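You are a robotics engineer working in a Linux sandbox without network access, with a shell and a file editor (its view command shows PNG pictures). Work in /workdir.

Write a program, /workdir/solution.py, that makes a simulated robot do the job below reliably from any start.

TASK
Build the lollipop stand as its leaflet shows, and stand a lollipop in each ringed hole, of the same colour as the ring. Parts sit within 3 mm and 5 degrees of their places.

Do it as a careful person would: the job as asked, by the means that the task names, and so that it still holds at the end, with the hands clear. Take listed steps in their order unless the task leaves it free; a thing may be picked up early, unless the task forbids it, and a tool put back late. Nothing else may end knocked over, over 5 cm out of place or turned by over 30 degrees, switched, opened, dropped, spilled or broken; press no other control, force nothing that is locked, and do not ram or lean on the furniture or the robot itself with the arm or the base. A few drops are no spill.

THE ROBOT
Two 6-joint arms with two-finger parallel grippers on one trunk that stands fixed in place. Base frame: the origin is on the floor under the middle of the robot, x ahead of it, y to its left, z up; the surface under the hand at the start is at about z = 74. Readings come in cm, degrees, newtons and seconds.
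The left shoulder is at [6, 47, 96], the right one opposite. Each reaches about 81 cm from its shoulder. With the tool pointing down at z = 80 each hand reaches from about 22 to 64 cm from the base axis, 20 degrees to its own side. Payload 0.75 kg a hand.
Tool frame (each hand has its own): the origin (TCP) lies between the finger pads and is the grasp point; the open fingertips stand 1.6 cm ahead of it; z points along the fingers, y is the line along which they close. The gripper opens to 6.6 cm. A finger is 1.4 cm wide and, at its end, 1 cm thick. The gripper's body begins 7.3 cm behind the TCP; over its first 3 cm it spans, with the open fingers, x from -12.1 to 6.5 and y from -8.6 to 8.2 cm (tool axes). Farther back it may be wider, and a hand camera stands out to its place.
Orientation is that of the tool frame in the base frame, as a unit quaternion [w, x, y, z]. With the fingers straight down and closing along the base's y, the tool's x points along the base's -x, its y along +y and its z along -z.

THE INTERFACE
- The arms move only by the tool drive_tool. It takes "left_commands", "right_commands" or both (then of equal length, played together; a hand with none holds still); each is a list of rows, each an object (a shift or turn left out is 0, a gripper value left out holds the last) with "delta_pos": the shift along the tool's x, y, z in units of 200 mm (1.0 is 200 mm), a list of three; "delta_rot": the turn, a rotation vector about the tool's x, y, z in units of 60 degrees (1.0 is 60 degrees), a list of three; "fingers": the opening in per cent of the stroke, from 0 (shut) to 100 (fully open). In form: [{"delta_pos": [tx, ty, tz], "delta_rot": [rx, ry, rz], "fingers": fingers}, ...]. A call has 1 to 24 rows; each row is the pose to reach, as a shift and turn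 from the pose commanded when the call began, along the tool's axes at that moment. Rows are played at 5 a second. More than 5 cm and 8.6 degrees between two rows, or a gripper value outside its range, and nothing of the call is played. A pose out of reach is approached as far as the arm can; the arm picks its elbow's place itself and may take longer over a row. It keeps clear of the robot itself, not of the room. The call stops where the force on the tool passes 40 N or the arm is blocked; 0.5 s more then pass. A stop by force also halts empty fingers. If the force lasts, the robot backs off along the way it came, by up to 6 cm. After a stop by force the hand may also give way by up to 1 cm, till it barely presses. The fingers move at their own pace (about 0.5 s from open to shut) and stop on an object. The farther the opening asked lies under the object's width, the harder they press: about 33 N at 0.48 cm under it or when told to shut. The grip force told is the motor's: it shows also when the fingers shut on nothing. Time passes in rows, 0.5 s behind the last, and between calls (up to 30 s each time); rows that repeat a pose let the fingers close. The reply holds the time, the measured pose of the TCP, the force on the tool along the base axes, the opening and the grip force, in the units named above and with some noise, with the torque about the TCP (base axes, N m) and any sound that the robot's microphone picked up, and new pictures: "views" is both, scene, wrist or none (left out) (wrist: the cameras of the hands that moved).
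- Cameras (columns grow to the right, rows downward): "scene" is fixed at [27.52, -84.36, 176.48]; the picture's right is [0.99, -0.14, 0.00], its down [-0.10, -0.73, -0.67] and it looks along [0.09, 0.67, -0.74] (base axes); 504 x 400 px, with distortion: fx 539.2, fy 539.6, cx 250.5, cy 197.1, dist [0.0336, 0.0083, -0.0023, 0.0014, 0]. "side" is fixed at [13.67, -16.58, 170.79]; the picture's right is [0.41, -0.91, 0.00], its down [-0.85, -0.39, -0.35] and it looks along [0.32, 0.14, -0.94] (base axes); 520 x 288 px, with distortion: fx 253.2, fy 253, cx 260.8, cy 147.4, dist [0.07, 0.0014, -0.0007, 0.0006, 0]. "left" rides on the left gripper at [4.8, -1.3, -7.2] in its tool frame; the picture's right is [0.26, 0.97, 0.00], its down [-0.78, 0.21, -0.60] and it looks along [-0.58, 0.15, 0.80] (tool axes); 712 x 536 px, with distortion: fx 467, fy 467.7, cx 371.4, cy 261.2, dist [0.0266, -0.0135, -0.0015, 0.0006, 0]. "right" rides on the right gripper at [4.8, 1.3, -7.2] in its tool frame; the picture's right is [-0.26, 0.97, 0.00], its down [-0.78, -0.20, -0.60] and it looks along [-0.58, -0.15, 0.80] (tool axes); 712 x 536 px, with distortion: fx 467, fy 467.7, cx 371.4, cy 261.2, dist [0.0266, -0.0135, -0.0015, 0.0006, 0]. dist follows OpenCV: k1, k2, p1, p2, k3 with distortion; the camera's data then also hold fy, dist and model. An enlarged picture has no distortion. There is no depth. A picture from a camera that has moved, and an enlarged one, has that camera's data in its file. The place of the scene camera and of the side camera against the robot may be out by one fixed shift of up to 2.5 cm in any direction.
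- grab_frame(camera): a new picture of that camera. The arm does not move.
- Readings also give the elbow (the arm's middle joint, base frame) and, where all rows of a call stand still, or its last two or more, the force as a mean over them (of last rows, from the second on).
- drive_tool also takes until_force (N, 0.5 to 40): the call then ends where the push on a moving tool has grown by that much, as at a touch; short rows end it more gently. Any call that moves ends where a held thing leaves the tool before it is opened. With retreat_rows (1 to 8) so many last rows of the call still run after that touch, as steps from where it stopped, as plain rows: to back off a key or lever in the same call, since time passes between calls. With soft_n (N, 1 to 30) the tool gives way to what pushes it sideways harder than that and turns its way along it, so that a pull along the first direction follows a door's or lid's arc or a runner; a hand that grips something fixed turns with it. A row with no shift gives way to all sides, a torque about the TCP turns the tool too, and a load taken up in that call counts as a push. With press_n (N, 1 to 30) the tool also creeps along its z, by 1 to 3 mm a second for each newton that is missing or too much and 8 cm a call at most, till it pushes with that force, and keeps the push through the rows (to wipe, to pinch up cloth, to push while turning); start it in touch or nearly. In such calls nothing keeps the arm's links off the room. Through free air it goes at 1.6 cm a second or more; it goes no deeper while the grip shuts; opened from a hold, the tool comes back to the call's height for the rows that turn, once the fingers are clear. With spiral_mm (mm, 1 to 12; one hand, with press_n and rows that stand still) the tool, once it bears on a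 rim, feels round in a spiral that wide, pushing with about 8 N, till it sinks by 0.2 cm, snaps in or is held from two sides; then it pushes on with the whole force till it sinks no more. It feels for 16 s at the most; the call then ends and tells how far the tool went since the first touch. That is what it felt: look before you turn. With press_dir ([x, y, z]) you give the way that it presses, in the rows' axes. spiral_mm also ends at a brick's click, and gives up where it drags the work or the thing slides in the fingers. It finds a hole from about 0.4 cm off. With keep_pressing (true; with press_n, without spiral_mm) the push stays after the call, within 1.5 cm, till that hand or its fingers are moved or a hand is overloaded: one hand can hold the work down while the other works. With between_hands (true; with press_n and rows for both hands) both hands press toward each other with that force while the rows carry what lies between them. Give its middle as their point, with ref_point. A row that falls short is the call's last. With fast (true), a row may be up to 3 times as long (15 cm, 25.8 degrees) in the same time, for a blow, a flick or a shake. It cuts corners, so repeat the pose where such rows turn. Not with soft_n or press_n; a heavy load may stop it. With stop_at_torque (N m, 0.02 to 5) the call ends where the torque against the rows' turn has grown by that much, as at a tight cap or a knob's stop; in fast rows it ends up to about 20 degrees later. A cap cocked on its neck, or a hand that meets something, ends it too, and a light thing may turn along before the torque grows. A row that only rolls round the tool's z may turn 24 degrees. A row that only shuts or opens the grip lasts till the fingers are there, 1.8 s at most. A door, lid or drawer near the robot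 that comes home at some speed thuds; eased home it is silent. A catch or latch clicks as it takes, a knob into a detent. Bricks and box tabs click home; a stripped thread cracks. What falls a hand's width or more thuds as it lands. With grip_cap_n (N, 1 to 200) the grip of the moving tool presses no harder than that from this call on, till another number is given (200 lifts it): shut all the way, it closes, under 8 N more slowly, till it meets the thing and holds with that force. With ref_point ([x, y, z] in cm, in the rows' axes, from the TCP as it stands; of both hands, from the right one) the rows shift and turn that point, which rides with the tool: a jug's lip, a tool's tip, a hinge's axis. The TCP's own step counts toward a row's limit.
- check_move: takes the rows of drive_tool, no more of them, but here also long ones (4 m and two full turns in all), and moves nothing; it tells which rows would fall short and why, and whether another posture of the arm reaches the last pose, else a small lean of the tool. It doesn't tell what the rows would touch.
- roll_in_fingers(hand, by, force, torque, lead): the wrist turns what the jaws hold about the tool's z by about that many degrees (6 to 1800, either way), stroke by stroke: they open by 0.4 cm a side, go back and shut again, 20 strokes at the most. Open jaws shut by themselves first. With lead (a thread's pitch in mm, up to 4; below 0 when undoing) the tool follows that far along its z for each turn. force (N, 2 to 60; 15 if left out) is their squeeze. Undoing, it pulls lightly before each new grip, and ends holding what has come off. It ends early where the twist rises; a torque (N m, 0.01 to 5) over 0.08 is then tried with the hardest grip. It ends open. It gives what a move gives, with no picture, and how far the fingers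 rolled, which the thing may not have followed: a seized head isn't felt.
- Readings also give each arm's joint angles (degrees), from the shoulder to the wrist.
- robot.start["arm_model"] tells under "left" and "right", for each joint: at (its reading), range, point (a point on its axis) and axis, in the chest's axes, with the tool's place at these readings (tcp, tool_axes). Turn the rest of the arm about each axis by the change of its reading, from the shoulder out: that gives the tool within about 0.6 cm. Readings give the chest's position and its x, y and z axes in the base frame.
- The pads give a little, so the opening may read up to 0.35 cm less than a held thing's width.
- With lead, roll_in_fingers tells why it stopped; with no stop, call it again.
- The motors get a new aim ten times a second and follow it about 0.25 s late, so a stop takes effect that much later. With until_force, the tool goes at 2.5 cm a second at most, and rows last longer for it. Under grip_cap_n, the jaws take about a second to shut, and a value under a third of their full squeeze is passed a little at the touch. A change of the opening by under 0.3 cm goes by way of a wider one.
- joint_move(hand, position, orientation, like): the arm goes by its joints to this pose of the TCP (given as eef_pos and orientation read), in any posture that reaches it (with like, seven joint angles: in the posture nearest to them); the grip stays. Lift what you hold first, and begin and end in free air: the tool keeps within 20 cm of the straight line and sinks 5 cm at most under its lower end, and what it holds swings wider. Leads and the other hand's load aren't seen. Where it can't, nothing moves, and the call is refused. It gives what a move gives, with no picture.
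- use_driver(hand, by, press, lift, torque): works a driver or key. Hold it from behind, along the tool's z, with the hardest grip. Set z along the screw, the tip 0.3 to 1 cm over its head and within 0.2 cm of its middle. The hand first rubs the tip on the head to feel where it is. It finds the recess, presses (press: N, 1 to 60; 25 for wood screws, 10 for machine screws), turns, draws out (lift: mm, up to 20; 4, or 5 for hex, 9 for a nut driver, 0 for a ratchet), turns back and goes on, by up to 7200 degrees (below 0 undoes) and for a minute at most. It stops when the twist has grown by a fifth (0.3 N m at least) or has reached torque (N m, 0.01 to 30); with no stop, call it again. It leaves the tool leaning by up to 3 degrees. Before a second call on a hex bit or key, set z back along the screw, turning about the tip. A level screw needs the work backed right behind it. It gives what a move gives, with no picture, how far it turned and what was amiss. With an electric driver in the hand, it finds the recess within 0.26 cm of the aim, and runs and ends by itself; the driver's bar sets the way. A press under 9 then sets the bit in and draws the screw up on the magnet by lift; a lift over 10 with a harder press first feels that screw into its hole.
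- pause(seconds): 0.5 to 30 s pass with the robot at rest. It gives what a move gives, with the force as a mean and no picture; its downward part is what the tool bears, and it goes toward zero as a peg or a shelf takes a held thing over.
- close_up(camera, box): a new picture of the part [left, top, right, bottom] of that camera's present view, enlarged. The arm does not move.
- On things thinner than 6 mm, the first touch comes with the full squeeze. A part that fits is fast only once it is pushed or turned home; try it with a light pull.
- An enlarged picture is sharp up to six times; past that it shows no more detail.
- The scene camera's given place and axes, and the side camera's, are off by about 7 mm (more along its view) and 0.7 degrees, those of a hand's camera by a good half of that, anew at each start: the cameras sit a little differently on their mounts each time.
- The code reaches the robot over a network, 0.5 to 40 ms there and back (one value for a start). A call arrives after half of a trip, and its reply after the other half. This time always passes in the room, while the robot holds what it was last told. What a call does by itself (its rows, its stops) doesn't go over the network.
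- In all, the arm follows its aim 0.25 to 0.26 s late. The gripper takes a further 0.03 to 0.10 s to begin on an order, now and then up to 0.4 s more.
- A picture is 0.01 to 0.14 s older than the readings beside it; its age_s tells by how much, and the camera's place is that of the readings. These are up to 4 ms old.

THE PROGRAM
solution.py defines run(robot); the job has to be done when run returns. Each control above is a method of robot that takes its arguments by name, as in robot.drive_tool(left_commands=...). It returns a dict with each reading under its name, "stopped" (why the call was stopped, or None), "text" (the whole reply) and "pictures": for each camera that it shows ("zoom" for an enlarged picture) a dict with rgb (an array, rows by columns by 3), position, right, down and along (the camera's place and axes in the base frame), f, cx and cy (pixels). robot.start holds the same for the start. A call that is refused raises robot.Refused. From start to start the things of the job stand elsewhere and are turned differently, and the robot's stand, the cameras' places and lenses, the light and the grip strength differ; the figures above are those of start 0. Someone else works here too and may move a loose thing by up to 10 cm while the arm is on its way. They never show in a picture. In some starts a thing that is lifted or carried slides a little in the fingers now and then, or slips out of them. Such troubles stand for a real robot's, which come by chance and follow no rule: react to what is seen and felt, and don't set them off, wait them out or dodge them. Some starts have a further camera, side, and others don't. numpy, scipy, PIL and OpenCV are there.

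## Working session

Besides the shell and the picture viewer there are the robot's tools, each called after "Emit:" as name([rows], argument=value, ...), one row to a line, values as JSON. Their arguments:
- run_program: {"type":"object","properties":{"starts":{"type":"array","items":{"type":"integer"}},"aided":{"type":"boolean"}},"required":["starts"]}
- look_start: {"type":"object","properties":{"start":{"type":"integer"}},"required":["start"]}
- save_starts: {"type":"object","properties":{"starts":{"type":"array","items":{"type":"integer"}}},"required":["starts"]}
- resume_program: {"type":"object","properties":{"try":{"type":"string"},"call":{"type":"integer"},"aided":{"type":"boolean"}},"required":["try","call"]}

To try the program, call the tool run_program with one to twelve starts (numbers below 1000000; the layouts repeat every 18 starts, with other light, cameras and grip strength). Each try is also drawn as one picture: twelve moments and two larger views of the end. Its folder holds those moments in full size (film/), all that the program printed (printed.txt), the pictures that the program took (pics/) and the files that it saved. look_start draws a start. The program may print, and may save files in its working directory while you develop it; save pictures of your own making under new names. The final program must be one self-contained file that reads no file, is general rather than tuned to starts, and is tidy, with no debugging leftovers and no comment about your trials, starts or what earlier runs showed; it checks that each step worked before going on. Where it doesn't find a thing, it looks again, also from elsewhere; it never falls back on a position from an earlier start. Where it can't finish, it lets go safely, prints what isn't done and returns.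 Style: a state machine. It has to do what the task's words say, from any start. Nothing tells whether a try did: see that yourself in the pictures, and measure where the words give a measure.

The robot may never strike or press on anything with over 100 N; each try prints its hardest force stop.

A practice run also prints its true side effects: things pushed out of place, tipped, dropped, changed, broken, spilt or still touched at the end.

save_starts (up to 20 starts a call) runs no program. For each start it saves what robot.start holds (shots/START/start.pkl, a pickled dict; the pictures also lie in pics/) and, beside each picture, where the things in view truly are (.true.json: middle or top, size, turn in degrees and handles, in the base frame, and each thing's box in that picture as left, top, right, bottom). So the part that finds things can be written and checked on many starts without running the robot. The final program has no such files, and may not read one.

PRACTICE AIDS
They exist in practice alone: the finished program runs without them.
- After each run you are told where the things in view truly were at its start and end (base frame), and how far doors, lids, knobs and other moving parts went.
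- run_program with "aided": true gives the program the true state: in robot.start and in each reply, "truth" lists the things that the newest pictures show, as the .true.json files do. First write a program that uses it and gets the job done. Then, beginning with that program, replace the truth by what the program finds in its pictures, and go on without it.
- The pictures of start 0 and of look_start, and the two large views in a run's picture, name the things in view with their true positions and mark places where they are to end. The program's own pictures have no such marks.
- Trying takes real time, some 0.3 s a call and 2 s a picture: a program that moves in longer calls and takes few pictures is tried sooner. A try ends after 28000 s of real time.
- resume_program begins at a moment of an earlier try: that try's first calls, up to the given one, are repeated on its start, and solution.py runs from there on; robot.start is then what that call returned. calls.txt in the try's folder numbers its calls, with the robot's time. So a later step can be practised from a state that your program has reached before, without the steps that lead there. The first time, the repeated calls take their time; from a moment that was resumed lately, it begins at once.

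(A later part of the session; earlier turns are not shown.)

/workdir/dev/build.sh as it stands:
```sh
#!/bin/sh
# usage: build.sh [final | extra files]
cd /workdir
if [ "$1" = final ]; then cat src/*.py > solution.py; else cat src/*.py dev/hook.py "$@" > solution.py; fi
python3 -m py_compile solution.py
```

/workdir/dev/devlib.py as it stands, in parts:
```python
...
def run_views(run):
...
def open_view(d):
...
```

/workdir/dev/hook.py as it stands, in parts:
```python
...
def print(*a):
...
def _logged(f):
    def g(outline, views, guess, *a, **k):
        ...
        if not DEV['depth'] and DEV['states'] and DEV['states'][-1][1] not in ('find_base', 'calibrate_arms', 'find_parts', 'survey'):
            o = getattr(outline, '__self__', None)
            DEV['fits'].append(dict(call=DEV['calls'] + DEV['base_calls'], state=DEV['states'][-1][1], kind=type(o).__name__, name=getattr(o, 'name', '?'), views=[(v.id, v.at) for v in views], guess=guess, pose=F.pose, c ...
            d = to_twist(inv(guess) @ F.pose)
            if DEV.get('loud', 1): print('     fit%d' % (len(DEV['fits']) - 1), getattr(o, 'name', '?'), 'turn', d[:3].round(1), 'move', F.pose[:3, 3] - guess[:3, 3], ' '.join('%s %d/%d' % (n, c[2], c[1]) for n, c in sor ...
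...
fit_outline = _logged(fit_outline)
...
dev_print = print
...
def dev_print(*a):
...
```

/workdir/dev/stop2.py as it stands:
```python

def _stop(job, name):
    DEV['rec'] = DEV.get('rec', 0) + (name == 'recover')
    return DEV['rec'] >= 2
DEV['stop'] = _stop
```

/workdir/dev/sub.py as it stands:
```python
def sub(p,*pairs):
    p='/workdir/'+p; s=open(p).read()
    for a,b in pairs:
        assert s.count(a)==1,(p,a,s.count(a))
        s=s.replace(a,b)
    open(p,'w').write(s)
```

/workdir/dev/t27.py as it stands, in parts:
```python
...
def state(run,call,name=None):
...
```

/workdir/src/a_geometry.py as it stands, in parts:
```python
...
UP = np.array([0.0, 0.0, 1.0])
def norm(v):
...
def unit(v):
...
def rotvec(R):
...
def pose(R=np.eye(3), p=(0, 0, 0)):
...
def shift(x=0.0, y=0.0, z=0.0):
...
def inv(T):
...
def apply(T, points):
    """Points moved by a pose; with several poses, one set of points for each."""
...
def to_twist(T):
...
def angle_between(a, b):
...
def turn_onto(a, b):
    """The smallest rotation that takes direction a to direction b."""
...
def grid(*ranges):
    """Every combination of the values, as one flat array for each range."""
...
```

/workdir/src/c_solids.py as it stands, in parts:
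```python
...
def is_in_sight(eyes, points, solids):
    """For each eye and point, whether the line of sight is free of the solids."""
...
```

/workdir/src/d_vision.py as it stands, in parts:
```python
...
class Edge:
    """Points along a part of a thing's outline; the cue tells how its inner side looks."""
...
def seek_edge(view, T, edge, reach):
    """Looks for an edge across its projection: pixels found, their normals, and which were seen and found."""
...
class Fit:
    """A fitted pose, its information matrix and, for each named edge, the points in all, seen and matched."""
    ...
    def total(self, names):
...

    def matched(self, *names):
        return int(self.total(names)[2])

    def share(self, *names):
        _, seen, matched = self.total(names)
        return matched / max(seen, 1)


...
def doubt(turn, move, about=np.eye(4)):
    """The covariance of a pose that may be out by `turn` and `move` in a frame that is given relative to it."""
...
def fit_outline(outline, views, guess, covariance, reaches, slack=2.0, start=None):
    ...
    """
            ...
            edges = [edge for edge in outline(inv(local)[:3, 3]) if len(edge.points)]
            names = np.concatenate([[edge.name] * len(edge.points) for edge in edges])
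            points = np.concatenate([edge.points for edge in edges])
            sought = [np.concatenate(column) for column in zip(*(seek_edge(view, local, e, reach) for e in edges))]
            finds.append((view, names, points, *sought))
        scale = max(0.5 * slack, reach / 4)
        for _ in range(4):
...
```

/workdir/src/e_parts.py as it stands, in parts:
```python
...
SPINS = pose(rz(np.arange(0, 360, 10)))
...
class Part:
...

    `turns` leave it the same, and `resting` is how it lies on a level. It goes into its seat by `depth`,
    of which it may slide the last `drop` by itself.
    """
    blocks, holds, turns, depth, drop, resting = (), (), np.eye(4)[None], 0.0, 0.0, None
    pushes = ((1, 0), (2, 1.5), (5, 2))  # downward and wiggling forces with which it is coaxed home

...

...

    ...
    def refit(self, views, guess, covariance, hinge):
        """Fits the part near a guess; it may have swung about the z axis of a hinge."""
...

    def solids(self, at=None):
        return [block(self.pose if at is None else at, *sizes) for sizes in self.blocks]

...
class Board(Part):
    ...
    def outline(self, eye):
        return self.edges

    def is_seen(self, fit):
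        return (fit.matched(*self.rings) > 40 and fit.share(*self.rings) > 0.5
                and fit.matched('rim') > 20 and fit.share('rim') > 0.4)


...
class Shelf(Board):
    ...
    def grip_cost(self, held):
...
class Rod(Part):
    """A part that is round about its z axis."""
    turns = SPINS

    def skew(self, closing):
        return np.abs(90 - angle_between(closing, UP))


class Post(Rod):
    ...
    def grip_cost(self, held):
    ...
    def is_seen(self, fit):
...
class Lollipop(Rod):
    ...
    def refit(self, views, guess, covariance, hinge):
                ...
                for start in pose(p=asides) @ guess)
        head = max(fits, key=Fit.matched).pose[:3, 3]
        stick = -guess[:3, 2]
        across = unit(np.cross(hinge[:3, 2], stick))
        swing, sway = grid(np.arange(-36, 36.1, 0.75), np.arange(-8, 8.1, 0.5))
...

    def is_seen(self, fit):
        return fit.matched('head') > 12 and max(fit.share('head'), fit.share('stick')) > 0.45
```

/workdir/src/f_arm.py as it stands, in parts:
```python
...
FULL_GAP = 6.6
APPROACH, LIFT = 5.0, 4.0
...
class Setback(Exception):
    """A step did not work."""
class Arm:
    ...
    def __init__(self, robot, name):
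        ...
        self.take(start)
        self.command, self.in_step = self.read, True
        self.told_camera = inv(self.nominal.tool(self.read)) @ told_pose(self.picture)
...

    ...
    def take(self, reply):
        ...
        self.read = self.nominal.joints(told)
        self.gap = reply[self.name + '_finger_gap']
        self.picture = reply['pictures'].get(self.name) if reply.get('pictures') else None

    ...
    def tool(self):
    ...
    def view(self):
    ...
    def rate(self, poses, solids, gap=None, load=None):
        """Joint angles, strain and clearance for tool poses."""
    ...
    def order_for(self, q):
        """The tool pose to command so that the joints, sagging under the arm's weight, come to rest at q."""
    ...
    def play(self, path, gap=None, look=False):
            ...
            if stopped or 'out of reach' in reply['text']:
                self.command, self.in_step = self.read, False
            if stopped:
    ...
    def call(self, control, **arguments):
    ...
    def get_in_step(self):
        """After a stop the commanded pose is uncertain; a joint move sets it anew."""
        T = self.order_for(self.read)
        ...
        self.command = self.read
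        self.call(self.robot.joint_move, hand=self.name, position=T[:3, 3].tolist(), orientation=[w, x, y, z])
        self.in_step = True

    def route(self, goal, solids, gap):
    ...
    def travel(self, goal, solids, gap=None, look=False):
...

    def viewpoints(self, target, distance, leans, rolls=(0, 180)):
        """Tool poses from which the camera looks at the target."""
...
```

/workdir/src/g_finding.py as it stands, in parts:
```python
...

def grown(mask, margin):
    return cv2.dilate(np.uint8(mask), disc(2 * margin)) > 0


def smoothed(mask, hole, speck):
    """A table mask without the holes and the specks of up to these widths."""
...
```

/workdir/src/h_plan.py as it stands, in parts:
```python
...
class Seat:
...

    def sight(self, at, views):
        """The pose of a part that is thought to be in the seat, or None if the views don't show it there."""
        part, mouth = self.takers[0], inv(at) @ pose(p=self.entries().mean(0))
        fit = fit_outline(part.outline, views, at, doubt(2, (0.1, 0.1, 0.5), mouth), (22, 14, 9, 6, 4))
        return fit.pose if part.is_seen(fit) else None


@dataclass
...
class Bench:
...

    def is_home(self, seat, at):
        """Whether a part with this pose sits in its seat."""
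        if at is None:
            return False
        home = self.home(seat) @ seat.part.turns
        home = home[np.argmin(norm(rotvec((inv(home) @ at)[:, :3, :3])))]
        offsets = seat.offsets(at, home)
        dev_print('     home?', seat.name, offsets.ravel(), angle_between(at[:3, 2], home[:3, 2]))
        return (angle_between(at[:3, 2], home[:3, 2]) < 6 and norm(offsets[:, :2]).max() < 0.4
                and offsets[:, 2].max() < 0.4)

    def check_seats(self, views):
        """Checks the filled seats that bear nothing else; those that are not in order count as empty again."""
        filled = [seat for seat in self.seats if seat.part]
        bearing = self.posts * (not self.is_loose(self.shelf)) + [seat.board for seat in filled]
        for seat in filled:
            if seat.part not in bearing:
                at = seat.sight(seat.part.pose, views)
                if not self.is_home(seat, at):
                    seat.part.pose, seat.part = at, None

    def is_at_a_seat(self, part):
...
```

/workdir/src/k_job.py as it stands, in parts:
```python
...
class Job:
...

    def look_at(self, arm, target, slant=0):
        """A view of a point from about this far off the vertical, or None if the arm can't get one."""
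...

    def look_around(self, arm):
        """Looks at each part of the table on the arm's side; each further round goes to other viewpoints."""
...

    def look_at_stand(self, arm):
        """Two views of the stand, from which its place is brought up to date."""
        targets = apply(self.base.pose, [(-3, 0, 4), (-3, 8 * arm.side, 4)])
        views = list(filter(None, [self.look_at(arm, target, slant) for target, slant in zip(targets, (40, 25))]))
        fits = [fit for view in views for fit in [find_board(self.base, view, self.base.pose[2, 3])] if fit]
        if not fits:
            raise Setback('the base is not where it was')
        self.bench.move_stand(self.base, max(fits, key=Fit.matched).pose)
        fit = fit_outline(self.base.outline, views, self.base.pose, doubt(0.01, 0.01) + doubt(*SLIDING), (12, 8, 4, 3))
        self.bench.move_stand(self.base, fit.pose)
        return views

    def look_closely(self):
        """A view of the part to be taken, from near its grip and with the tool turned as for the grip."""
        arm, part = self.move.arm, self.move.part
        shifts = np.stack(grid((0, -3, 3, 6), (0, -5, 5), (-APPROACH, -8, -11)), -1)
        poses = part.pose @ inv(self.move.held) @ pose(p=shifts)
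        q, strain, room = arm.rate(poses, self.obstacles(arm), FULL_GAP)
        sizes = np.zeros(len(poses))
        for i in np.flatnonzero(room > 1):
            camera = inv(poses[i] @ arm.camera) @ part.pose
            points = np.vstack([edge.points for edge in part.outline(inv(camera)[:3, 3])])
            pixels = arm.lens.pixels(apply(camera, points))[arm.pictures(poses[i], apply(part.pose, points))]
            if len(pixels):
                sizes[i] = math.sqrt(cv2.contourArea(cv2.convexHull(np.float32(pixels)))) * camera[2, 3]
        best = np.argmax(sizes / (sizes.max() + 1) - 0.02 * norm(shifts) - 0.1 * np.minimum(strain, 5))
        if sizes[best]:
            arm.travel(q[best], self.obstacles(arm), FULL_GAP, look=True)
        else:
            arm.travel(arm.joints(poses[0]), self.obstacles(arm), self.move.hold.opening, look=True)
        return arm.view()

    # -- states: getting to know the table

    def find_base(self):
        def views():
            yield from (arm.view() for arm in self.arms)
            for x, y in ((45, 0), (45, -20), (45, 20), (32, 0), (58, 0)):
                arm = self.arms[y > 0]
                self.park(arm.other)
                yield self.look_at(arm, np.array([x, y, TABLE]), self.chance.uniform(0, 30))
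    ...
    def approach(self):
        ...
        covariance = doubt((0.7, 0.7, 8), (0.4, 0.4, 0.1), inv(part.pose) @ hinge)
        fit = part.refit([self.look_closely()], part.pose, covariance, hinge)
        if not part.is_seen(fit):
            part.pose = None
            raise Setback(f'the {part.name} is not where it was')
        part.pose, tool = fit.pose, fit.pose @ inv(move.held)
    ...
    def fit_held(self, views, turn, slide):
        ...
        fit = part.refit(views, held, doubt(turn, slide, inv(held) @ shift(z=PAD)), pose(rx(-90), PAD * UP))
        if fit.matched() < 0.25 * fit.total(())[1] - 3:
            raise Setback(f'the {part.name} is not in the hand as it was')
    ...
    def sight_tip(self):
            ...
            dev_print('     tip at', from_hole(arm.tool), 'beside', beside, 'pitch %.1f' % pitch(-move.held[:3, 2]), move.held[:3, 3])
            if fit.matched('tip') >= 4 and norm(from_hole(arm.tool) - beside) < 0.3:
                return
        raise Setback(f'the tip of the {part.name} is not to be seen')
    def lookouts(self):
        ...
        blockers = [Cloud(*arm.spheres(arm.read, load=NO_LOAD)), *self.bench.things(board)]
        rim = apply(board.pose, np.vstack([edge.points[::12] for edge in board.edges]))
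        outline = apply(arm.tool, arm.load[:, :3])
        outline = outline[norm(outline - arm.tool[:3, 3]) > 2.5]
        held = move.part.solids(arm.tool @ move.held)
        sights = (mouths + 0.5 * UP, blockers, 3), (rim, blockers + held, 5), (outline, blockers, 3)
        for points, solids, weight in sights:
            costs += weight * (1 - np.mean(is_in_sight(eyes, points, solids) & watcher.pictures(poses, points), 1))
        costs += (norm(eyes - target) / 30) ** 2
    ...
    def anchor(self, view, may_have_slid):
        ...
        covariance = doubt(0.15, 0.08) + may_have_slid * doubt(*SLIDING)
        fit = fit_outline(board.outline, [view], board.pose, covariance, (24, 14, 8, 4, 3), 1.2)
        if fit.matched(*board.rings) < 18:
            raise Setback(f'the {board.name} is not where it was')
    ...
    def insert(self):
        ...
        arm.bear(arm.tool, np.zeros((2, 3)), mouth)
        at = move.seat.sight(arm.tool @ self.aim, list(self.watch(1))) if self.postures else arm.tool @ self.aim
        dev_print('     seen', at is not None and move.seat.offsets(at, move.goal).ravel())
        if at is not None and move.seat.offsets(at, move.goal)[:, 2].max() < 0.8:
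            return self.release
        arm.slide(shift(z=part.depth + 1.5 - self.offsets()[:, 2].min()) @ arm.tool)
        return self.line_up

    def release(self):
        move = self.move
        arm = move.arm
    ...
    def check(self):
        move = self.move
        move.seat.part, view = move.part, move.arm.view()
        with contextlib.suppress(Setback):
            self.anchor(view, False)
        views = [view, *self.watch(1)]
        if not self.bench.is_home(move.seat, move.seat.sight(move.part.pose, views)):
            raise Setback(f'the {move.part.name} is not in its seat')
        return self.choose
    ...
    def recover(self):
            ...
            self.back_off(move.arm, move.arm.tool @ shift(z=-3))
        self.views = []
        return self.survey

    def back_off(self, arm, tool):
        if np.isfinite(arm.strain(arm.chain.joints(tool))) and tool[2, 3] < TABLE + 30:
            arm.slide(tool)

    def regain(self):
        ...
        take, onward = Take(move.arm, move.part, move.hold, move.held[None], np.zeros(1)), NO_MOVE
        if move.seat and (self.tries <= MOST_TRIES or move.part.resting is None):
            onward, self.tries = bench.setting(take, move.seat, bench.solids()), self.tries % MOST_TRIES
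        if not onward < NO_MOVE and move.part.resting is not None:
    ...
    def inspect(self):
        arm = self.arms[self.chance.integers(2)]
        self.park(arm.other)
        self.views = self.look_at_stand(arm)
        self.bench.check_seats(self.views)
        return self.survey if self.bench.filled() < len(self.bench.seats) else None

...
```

```bash
cd /workdir/dev; python3 - <<'E'
from sub import sub
sub('src/e_parts.py',
("""    def solids(self, at=None):
""","""    def is_located(self, fit):
        \"\"\"Whether a fit tells its pose well enough to take it.\"\"\"
        return self.is_seen(fit)

    def solids(self, at=None):
"""),
("""        head = max(fits, key=Fit.matched).pose[:3, 3]
        stick = -guess[:3, 2]
""","""        fit = max(fits, key=Fit.matched)
        if self.is_standing():
            return fit
        head, stick = fit.pose[:3, 3], -guess[:3, 2]
"""),
("""        return fit.matched('head') > 12 and max(fit.share('head'), fit.share('stick')) > 0.45
""","""        return fit.matched('head') > 12 and max(fit.share('head'), fit.share('stick')) > 0.45

    def is_located(self, fit):
        return self.is_seen(fit) and (self.is_standing() or fit.matched('stick') >= 12)

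    def is_standing(self):
        return self.pose is not None and self.pose[2, 2] > 0.9
"""))
sub('src/h_plan.py',
("""
    def sight(self, at, views):
        \"\"\"The pose of a part that is thought to be in the seat, or None if the views don't show it there.\"\"\"
        part, mouth = self.takers[0], inv(at) @ pose(p=self.entries().mean(0))
        fit = fit_outline(part.outline, views, at, doubt(2, (0.1, 0.1, 0.5), mouth), (22, 14, 9, 6, 4))
        return fit.pose if part.is_seen(fit) else None
""",""),
("""    def is_home(self, seat, at):
        \"\"\"Whether a part with this pose sits in its seat.\"\"\"
        if at is None:
            return False
        home = self.home(seat) @ seat.part.turns
        home = home[np.argmin(norm(rotvec((inv(home) @ at)[:, :3, :3])))]
        offsets = seat.offsets(at, home)
        dev_print('     home?', seat.name, offsets.ravel(), angle_between(at[:3, 2], home[:3, 2]))
        return (angle_between(at[:3, 2], home[:3, 2]) < 6 and norm(offsets[:, :2]).max() < 0.4
                and offsets[:, 2].max() < 0.4)

    def check_seats(self, views):
        \"\"\"Checks the filled seats that bear nothing else; those that are not in order count as empty again.\"\"\"
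        filled = [seat for seat in self.seats if seat.part]
        bearing = self.posts * (not self.is_loose(self.shelf)) + [seat.board for seat in filled]
        for seat in filled:
            if seat.part not in bearing:
                at = seat.sight(seat.part.pose, views)
                if not self.is_home(seat, at):
                    seat.part.pose, seat.part = at, None
""","""    def bare_outline(self, part, at):
        \"\"\"A part's outline at a pose, without what the other things hide of it.\"\"\"
        solids = self.things(part)

        def outline(eye):
            edges = part.outline(eye)
            points = apply(at, np.vstack([edge.points for edge in edges]))
            hidden = ~is_in_sight(apply(at, [eye]), points, solids)[0]
            return list(map(Edge.without, edges, np.split(hidden, np.cumsum([len(edge.points) for edge in edges]))))
        return outline

    def sight(self, seat, part, at, views):
        \"\"\"Fits a part that is thought to be in a seat, at about this pose.\"\"\"
        mouth = inv(at) @ pose(p=seat.entries().mean(0))
        return fit_outline(self.bare_outline(part, at), views, at, doubt(2, (0.1, 0.1, 0.5), mouth), (22, 14, 9, 6, 4))

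    def is_home(self, seat, part, fit, most_rise=0.4):
        \"\"\"Whether a fit shows the part upright and all the way down in its seat.\"\"\"
        home = self.home(seat) @ part.turns
        home = home[np.argmin(norm(rotvec((inv(home) @ fit.pose)[:, :3, :3])))]
        offsets, tilt = seat.offsets(fit.pose, home), angle_between(fit.pose[:3, 2], home[:3, 2])
        dev_print('     home?', seat.name, offsets.ravel(), tilt)
        return part.is_seen(fit) and tilt < 8 and norm(offsets[:, :2]).max() < 0.8 and offsets[:, 2].max() < most_rise

    def check_seats(self, views):
        \"\"\"Checks the filled seats that are in view and bear nothing else; those not in order count as empty again.\"\"\"
        filled = [seat for seat in self.seats if seat.part]
        bearing = self.posts * (not self.is_loose(self.shelf)) + [seat.board for seat in filled]
        for seat in filled:
            part = seat.part
            if part not in bearing:
                fit = self.sight(seat, part, part.pose, views)
                if fit.seen() >= part.telling and not self.is_home(seat, part, fit):
                    part.pose, seat.part = fit.pose if part.is_seen(fit) else None, None
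"""))
sub('src/e_parts.py',
("""    of which it may slide the last `drop` by itself.
    \"\"\"
    blocks, holds, turns, depth, drop, resting = (), (), np.eye(4)[None], 0.0, 0.0, None
""","""    of which it may slide the last `drop` by itself. With `telling` outline points in view, it should be seen.
    \"\"\"
    blocks, holds, turns, depth, drop, resting, telling = (), (), np.eye(4)[None], 0.0, 0.0, None, 100
"""),
("""    turns = SPINS

""","""    turns, telling = SPINS, 50

"""))
sub('src/d_vision.py',
("""    def matched(self, *names):
""","""    def seen(self, *names):
        return int(self.total(names)[1])

    def matched(self, *names):
"""),
("""        _, seen, matched = self.total(names)
        return matched / max(seen, 1)
""","""        return self.matched(*names) / max(self.seen(*names), 1)
"""),
("""            names = np.concatenate([[edge.name] * len(edge.points) for edge in edges])
            points = np.concatenate([edge.points for edge in edges])
            sought = [np.concatenate(column) for column in zip(*(seek_edge(view, local, e, reach) for e in edges))]
            finds.append((view, names, points, *sought))
""","""            if edges:
                names = np.concatenate([[edge.name] * len(edge.points) for edge in edges])
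                points = np.concatenate([edge.points for edge in edges])
                sought = map(np.concatenate, zip(*(seek_edge(view, local, edge, reach) for edge in edges)))
                finds.append((view, names, points, *sought))
"""))
import re
s=open('/workdir/src/k_job.py').read()
a=s.index("    def look_at(self, arm"); b=s.index("    def look_around")
s=s[:a]+'''    def look_at(self, arm, target, slant=0, points=None):
        """A view of a target from about this far off the vertical, showing as many of the points as it can."""
        q, strain, slants = self.sight_postures(arm, target, (34, 40, 46), np.arange(-15, 76, 10))
        if not len(q):
            return None
        costs = strain + np.abs(slants - slant) / 25 + np.abs(q - arm.read).max(1) / 120
        if points is not None:
            costs += 5 * (1 - arm.share_shown(arm.chain.tool(q), points, self.bench.things()))
        arm.travel(q[np.argmin(costs)], self.obstacles(arm), FULL_GAP, look=True)
        return arm.view()

'''+s[b:]
a=s.index("    def look_at_stand"); b=s.index("    # -- states: getting to know")
s=s[:a]+'''    def look_at_stand(self, arm):
        """Two views of the stand, from which its place is brought up to date."""
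        bench, base = self.bench, self.base
        boards = [board for board in (base, bench.shelf) if not bench.is_loose(board)]
        points = np.vstack([board.landmarks() for board in boards])
        targets = apply(base.pose, [(-2, -3, 7), (-2, 3, 7)])
        views = [view for target, slant in zip(targets, (45, 25)) if (view := self.look_at(arm, target, slant, points))]

        def guesses():
            yield base.pose
            yield from (fit.pose for view in views if (fit := find_board(base, view, base.pose[2, 3])))
        for guess in guesses():
            bench.move_stand(base, guess)
            covariance = doubt(0.01, 0.01) + doubt(*SLIDING)
            fit = fit_outline(bench.bare_outline(base, base.pose), views, base.pose, covariance, (20, 12, 8, 4, 3))
            if base.is_seen(fit):
                bench.move_stand(base, fit.pose)
                return views
        raise Setback('the base is not where it was')

    def close_views(self):
        """Views of the part to be taken, from near its grip and with the tool turned as for the grip."""
        arm, part = self.move.arm, self.move.part
        shifts = np.stack(grid((0, -3, 3, 6), (0, -2.5, 2.5, -5, 5), (-APPROACH, -8, -11)), -1)
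        poses = part.pose @ inv(self.move.held) @ pose(p=shifts)
        q, strain, room = arm.rate(poses, self.obstacles(arm), FULL_GAP)
        strays, sizes = pose(p=np.stack(grid((-0.8, 0.8), (-0.8, 0.8), [0]), -1)), np.zeros(len(poses))
        for i in np.flatnonzero(room > 1):
            eye = (inv(part.pose) @ poses[i] @ arm.camera)[:3, 3]
            points = np.vstack([edge.points for edge in part.outline(eye)])
            shown = arm.pictures(poses[i] @ strays, apply(part.pose, points))
            flat = np.float32(points @ turn_onto(UP, unit(eye)))[shown.any(0), :2]
            sizes[i] = shown.mean() * math.sqrt(cv2.contourArea(cv2.convexHull(flat))) if len(flat) else 0
        if not sizes.any():
            arm.travel(arm.joints(poses[0]), self.obstacles(arm), self.move.hold.opening, look=True)
            yield arm.view()
            return
        merits = np.where(sizes > 0, sizes / sizes.max() - 0.02 * norm(shifts) - 0.1 * np.minimum(strain, 5), -np.inf)
        for _ in range(MOST_LOOKS):
            best = np.argmax(merits)
            arm.travel(q[best], self.obstacles(arm), FULL_GAP, look=True)
            yield arm.view()
            merits -= 0.5 * (norm(shifts - shifts[best]) < 4)

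'''+s[b:]
open('/workdir/src/k_job.py','w').write(s)
sub('src/k_job.py',
("""        fit = part.refit([self.look_closely()], part.pose, covariance, hinge)
        if not part.is_seen(fit):
            part.pose = None
""","""        fits = (part.refit([view], part.pose, covariance, hinge) for view in self.close_views())
        fit = next(filter(part.is_located, fits), None)
        if not fit:
            part.pose = None
"""),
("0.25 * fit.total(())[1] - 3","0.25 * fit.seen() - 3"),
("""            if fit.matched('tip') >= 4 and norm(from_hole(arm.tool) - beside) < 0.3:
""","""            is_tip_seen = part.is_located(fit) and fit.matched('tip') >= 3 and fit.share('tip') > 0.6
            if is_tip_seen and norm(from_hole(arm.tool) - beside) < 0.3:
"""),
("""        rim = apply(board.pose, np.vstack([edge.points[::12] for edge in board.edges]))
""",""),
("(rim, blockers + held, 5)","(board.landmarks(), blockers + held, 5)"),
("weight * (1 - np.mean(is_in_sight(eyes, points, solids) & watcher.pictures(poses, points), 1))","weight * (1 - watcher.share_shown(poses, points, solids))"),
("""        fit = fit_outline(board.outline, [view], board.pose, covariance, (24, 14, 8, 4, 3), 1.2)
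""","""        outline = self.bench.bare_outline(board, board.pose)
        fit = fit_outline(outline, [view], board.pose, covariance, (24, 14, 8, 4, 3), 1.2)
"""),
("""        at = move.seat.sight(arm.tool @ self.aim, list(self.watch(1))) if self.postures else arm.tool @ self.aim
        dev_print('     seen', at is not None and move.seat.offsets(at, move.goal).ravel())
        if at is not None and move.seat.offsets(at, move.goal)[:, 2].max() < 0.8:
            return self.release
""","""        if self.offsets()[:, 2].max() < 0.8 and self.is_seen_in():
            return self.release
"""),
("""    def release(self):
""","""    def is_seen_in(self):
        \"\"\"Whether the free hand's camera, if it watches, shows the held part down in its seat.\"\"\"
        move, views = self.move, list(self.watch(1))
        fit = self.bench.sight(move.seat, move.part, move.arm.tool @ self.aim, views)
        return not views or self.bench.is_home(move.seat, move.part, fit, 0.8)

    def release(self):
"""),
("""        move.seat.part, view = move.part, move.arm.view()
        with contextlib.suppress(Setback):
            self.anchor(view, False)
        views = [view, *self.watch(1)]
        if not self.bench.is_home(move.seat, move.seat.sight(move.part.pose, views)):
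""","""        move.seat.part, views = move.part, [move.arm.view()]
        views += self.watch(1)
        with contextlib.suppress(Setback):
            self.anchor(views[0], False)
        fit = self.bench.sight(move.seat, move.part, move.part.pose, views)
        if not self.bench.is_home(move.seat, move.part, fit):
"""),
("""        if move.seat and (self.tries <= MOST_TRIES or move.part.resting is None):
""","""        is_usable = self.tries <= MOST_TRIES and np.isfinite(move.part.grip_cost(take.helds)[0])
        if move.seat and (is_usable or move.part.resting is None):
"""),
("""        arm = self.arms[self.chance.integers(2)]
        self.park(arm.other)
        self.views = self.look_at_stand(arm)
        self.bench.check_seats(self.views)
""","""        self.views = []
        for arm in self.arms:
            self.park(arm.other)
            self.views += self.look_at_stand(arm)
        self.bench.check_seats(self.views)
"""))
sub('src/e_parts.py',
("""        return self.edges

""","""        return self.edges

    def landmarks(self):
        return apply(self.pose, np.vstack([edge.points[::12] for edge in self.edges]))

"""))
sub('src/f_arm.py',
("""    def viewpoints(self""","""    def share_shown(self, poses, points, solids):
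        \"\"\"For each tool pose, the share of the points that its picture would show past the solids.\"\"\"
        return np.mean(is_in_sight((poses @ self.camera)[:, :3, 3], points, solids) & self.pictures(poses, points), 1)

    def viewpoints(self"""))
sub('src/g_finding.py',
("""def grown(mask, margin):
    return cv2.dilate(np.uint8(mask), disc(2 * margin)) > 0


""",""))
sub('dev/hook.py',
("""            o = getattr(outline, '__self__', None)
""","""            o = getattr(outline, '__self__', None)
            if o is None: o = dict(zip(outline.__code__.co_freevars, (c.cell_contents for c in outline.__closure__))).get('part')
"""))
E
cd ..; dev/build.sh dev/stop2.py; grep -n "grown\|look_closely" src/*.py; cat dev/resume.py; cat dev/fix1.py
```

```text
"""usage: resume.py RUN:CALL[:state] ... [extra dev files]: builds solution.py so that it goes on from those moments"""
import sys,pickle,base64,subprocess,glob
extra=[a for a in sys.argv[1:] if a.endswith('.py')]; L=[]
for a in sys.argv[1:]:
    if a in extra: continue
    run,call,*name=a.split(':'); call=int(call)
    S=[s for s in pickle.load(open(f'/workdir/runs/{run}/states.pkl','rb')) if s[0]==call and (not name or name[0]==s[1])][0]
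    L.append((call,base64.b64encode(S[2]))); print('resumes at',run,S[:2])
open('/workdir/dev/_resume.py','w').write(f'''
def dev_run(robot):
    def miss(item):
        job = item[1][0]
        return sum(norm(a.nominal.tool(a.read)[:3, 3] - robot.start[a.name + '_eef_pos']) for a in job.arms)
    DEV['base_calls'], (job, name) = min([(c, _thaw(base64.b64decode(d), robot)) for c, d in {L!r}], key=miss)
    for a in job.arms:
        a.lens = View(robot.grab_frame(camera=a.name)['pictures'][a.name], np.eye(4), a.gains, a.camera, FULL_GAP)
    if 'dev_fix' in globals(): dev_fix(job)
    job.work(getattr(job, name))
''')
subprocess.run(['/workdir/dev/build.sh','dev/_resume.py',*extra])

def dev_fix(job):
    pass
DEV['stop'] = lambda job, name: name == 'choose' and sum(bool(s.part) for s in job.bench.seats) >= 8
```

```bash
cd /workdir/dev; python3 - <<'E'
from sub import sub
sub('src/k_job.py',
("""
        def guesses():
            yield base.pose
            yield from (fit.pose for view in views if (fit := find_board(base, view, base.pose[2, 3])))
        for guess in guesses():
            bench.move_stand(base, guess)
            covariance = doubt(0.01, 0.01) + doubt(*SLIDING)
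            fit = fit_outline(bench.bare_outline(base, base.pose), views, base.pose, covariance, (20, 12, 8, 4, 3))
            if base.is_seen(fit):
                bench.move_stand(base, fit.pose)
                return views
        raise""","""        known, covariance = base.pose, doubt(0.01, 0.01) + doubt(*SLIDING)
        finds = (fit.pose for view in views if (fit := find_board(base, view, known[2, 3])))
        for guess in itertools.chain([known], finds):
            bench.move_stand(base, guess)
            fit = fit_outline(bench.bare_outline(base, base.pose), views, base.pose, covariance, (20, 12, 8, 4, 3))
            if base.is_seen(fit):
                bench.move_stand(base, fit.pose)
                return views
        bench.move_stand(base, known)
        raise"""))
E
cd ..; dev/build.sh dev/stop2.py; cd dev; cat devlib.py | head -40; cat > t55.py <<'E'
from t27 import *
r='021_start57'; j=state(r,265,'regain'); b=j.bench
V=[open_view(d) for d in run_views(r)[-2:]]
t0=time.time(); fit=fit_outline(b.bare_outline(b.base,b.base.pose),V,b.base.pose,doubt(0.01,0.01)+doubt(*SLIDING),(20,12,8,4,3)); print(time.time()-t0,fit.counts,b.base.is_seen(fit),to_twist(inv(b.base.pose)@fit.pose))
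for s in b.seats:
    if s.part:
        f=b.sight(s,s.part,s.part.pose,V); print(s.name,f.seen(),f.matched(),b.is_home(s,s.part,f))
j=state(r,264,'carry'); m=j.move; a=m.arm
goal=a.joints(shift(z=2.5)@m.goal@inv(m.held)); t0=time.time(); print(a.route(goal,j.obstacles(a),a.gap),time.time()-t0)
j=state(r,0); 
for a in j.arms: print(to_twist(inv(pose(p=(45,0,90)))@a.order_for(a.read)@inv(a.nominal.tool(a.read))@pose(p=(45,0,90))))
E
python3 t55.py
```

```text
import json, pickle, glob, os, sys, time
for _f in sorted(glob.glob('/workdir/src/*.py')):
    exec(compile(open(_f).read(), _f, 'exec'))
from mont import mont
np.set_printoptions(precision=2,suppress=True,linewidth=200)
def load(f):
    d=json.load(open(f[:-4]+'.json')); d['rgb']=cv2.imread(f)[:,:,::-1].copy(); return d
def rpose(r,h):
    w,x,y,z=r[h+'_orientation']
    return pose(Rotation.from_quat([x,y,z,w]).as_matrix(),r[h+'_eef_pos'])
def bgr(v): return np.clip(v.rgb,0,255).astype(np.uint8)[:,:,::-1].copy()
def ortho(v,T,x0,x1,y0,y1,s,z=0):
    xs=np.arange(x1,x0,-1/s); ys=np.arange(y1,y0,-1/s)
    Y,X=np.meshgrid(ys,xs)
    uv=v.project(apply(T,np.stack([X,Y,np.full_like(X,z)],-1))).astype(np.float32)
    return cv2.remap(bgr(v),uv[...,0],uv[...,1],cv2.INTER_CUBIC)
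def draw(v,outline,T,im=None,reach=2,scale=1):
    im=cv2.resize(bgr(v),None,fx=scale,fy=scale,interpolation=cv2.INTER_CUBIC) if im is None else im
    L=inv(v.at)@T
    for e in [e for e in outline(inv(L)[:3,3]) if len(e.points)]:
        px,n,seen,found=seek_edge(v,L,e,reach); uv=v.pixels(apply(L,e.points))
        for p,o,s,f in zip(uv,px,seen,found):
            c=(0,255,0) if f and np.linalg.norm(p-o)<1.2 else (0,0,255) if s else (255,0,0)
            if np.abs(p).max()<3000: cv2.circle(im,tuple(np.round(((p+.5)*scale-.5)*8).astype(int)),8,c,-1,cv2.LINE_AA,3)
    return im
def last_run(): return sorted(glob.glob('/workdir/runs/*'))[-1]
def shot(s): return pickle.load(open(f'/workdir/shots/{s}/start.pkl','rb'))
def truth(s):
    T={}
    for f in glob.glob(f'/workdir/shots/{s}/pics/*.true.json'):
        for t in json.load(open(f))['things']: T[(t['name'],tuple(t['centre']))]=t
    return list(T.values())
def run_views(run):
    run=f'/workdir/runs/{run}'; out=[]
    files={c:sorted(glob.glob(f'{run}/pics/*_{c}.png'),key=lambda f:int(os.path.basename(f).split('_')[0])) for c in ('left','right','scene','side')}
    for d in pickle.load(open(run+'/views.pkl','rb')):
        d['file']=files[d['id'][0]][d['id'][1]]; out.append(d)
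    return out
def open_view(d):
    v=View(load(d['file']),d['at'],d['gains'],d['mount'],d['gap']); v.arm,v.joints,v.file,v.call=d['arm'],d['joints'],d['file'],d['call']; return v
0.11717367172241211 {np.str_('rim'): array([145., 145., 145.]), np.str_('orange'): array([60., 60., 60.]), np.str_('green'): array([10., 10., 10.])} True [ 0.   -0.    0.15 -0.15 -0.04 -0.  ]
     home? post [ 0.  0. -0.] 0.0
post 0 0 False
     home? post [-0.11  0.03  0.02] 0.6857309820226154
post 78 77 True
     home? shelf [-0.19  0.06 -0.08 -0.12  0.06 -0.17] 0.2868391413284151
shelf 242 210 True
     home? sign [-0.08  0.02 -0.16 -0.05  0.02 -0.23] 3.3655071306916375
sign 124 104 True
     home? pink lollipop [-0.05  0.06  0.15] 2.321068558634532
pink lollipop 142 84 True
     home? blue lollipop [-0.11  0.03 -0.12] 4.929468021212486
blue lollipop 91 66 True
     home? purple lollipop [-0.07  0.01 -0.12] 3.0535275917961844
purple lollipop 87 60 True
     home? orange lollipop [-0.06  0.03 -0.66] 1.8781548286425513
orange lollipop 140 93 True
     home? green lollipop [-0.01  0.   -0.62] 0.2339343834592357
green lollipop 106 87 True
     home? yellow lollipop [-0.02 -0.01 -0.71] 0.3265662123948955
yellow lollipop 100 74 True
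[array([-35.42,  31.42,  79.16,  -6.75,  89.76,  33.29]), array([-29.32,  25.74,  92.26,  -6.78,  76.91,  65.24]), array([ -4.41,  31.23,  81.04, -54.32,  50.58,  87.28]), array([ -4.39,  49.03,  84.5 , -72.19,  41.68, 113.56])] 2.170654773712158
[ 1.15 -1.13  0.    0.25  0.25  1.57]
[-0.89 -1.03  0.    0.28 -0.25  1.35]
```

```bash
cd /workdir/dev; grep -h "home? .*\(orange\|green\|yellow\)" ../runs/021_start57/log.txt; grep -n "joint_move" e*.py | cut -c1-200; python3 - <<'E'
from sub import sub
sub('src/f_arm.py',
("self.command, self.in_step = self.read, True","self.command, self.in_step = self.read, False"),
("""        self.gap = reply[self.name + '_finger_gap']
""","""        self.gap, self.posture = reply[self.name + '_finger_gap'], reply[self.name + '_joint angles']
"""),
("""After a stop the commanded pose is uncertain; a joint move sets it anew.""","""At first and after a stop the commanded pose is uncertain; a joint move sets it anew."""),
("""        self.call(self.robot.joint_move, hand=self.name, position=T[:3, 3].tolist(), orientation=[w, x, y, z])
""","""        self.call(self.robot.joint_move, hand=self.name, position=T[:3, 3].tolist(), orientation=[w, x, y, z],
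                  like=list(self.posture))
"""))
E
cd ..; dev/build.sh dev/stop2.py
```

```text
     home? orange lollipop [ 0.01  0.02 -0.39] 2.3761898045504286
     home? green lollipop [ 0.01 -0.03 -0.38] 1.2334159907466336
     home? yellow lollipop [-0.04 -0.01 -0.32] 1.2030126773208456
e5.py:27:        r=s.robot.joint_move(hand=s.h,position=T[:3,3].tolist(),orientation=[w,x,y,z],like=np.insert(q*s.sg,2,0).tolist())
e6.py:27:        r=s.robot.joint_move(hand=s.h,position=T[:3,3].tolist(),orientation=[w,x,y,z],like=np.insert(q*s.sg,2,0).tolist())
```

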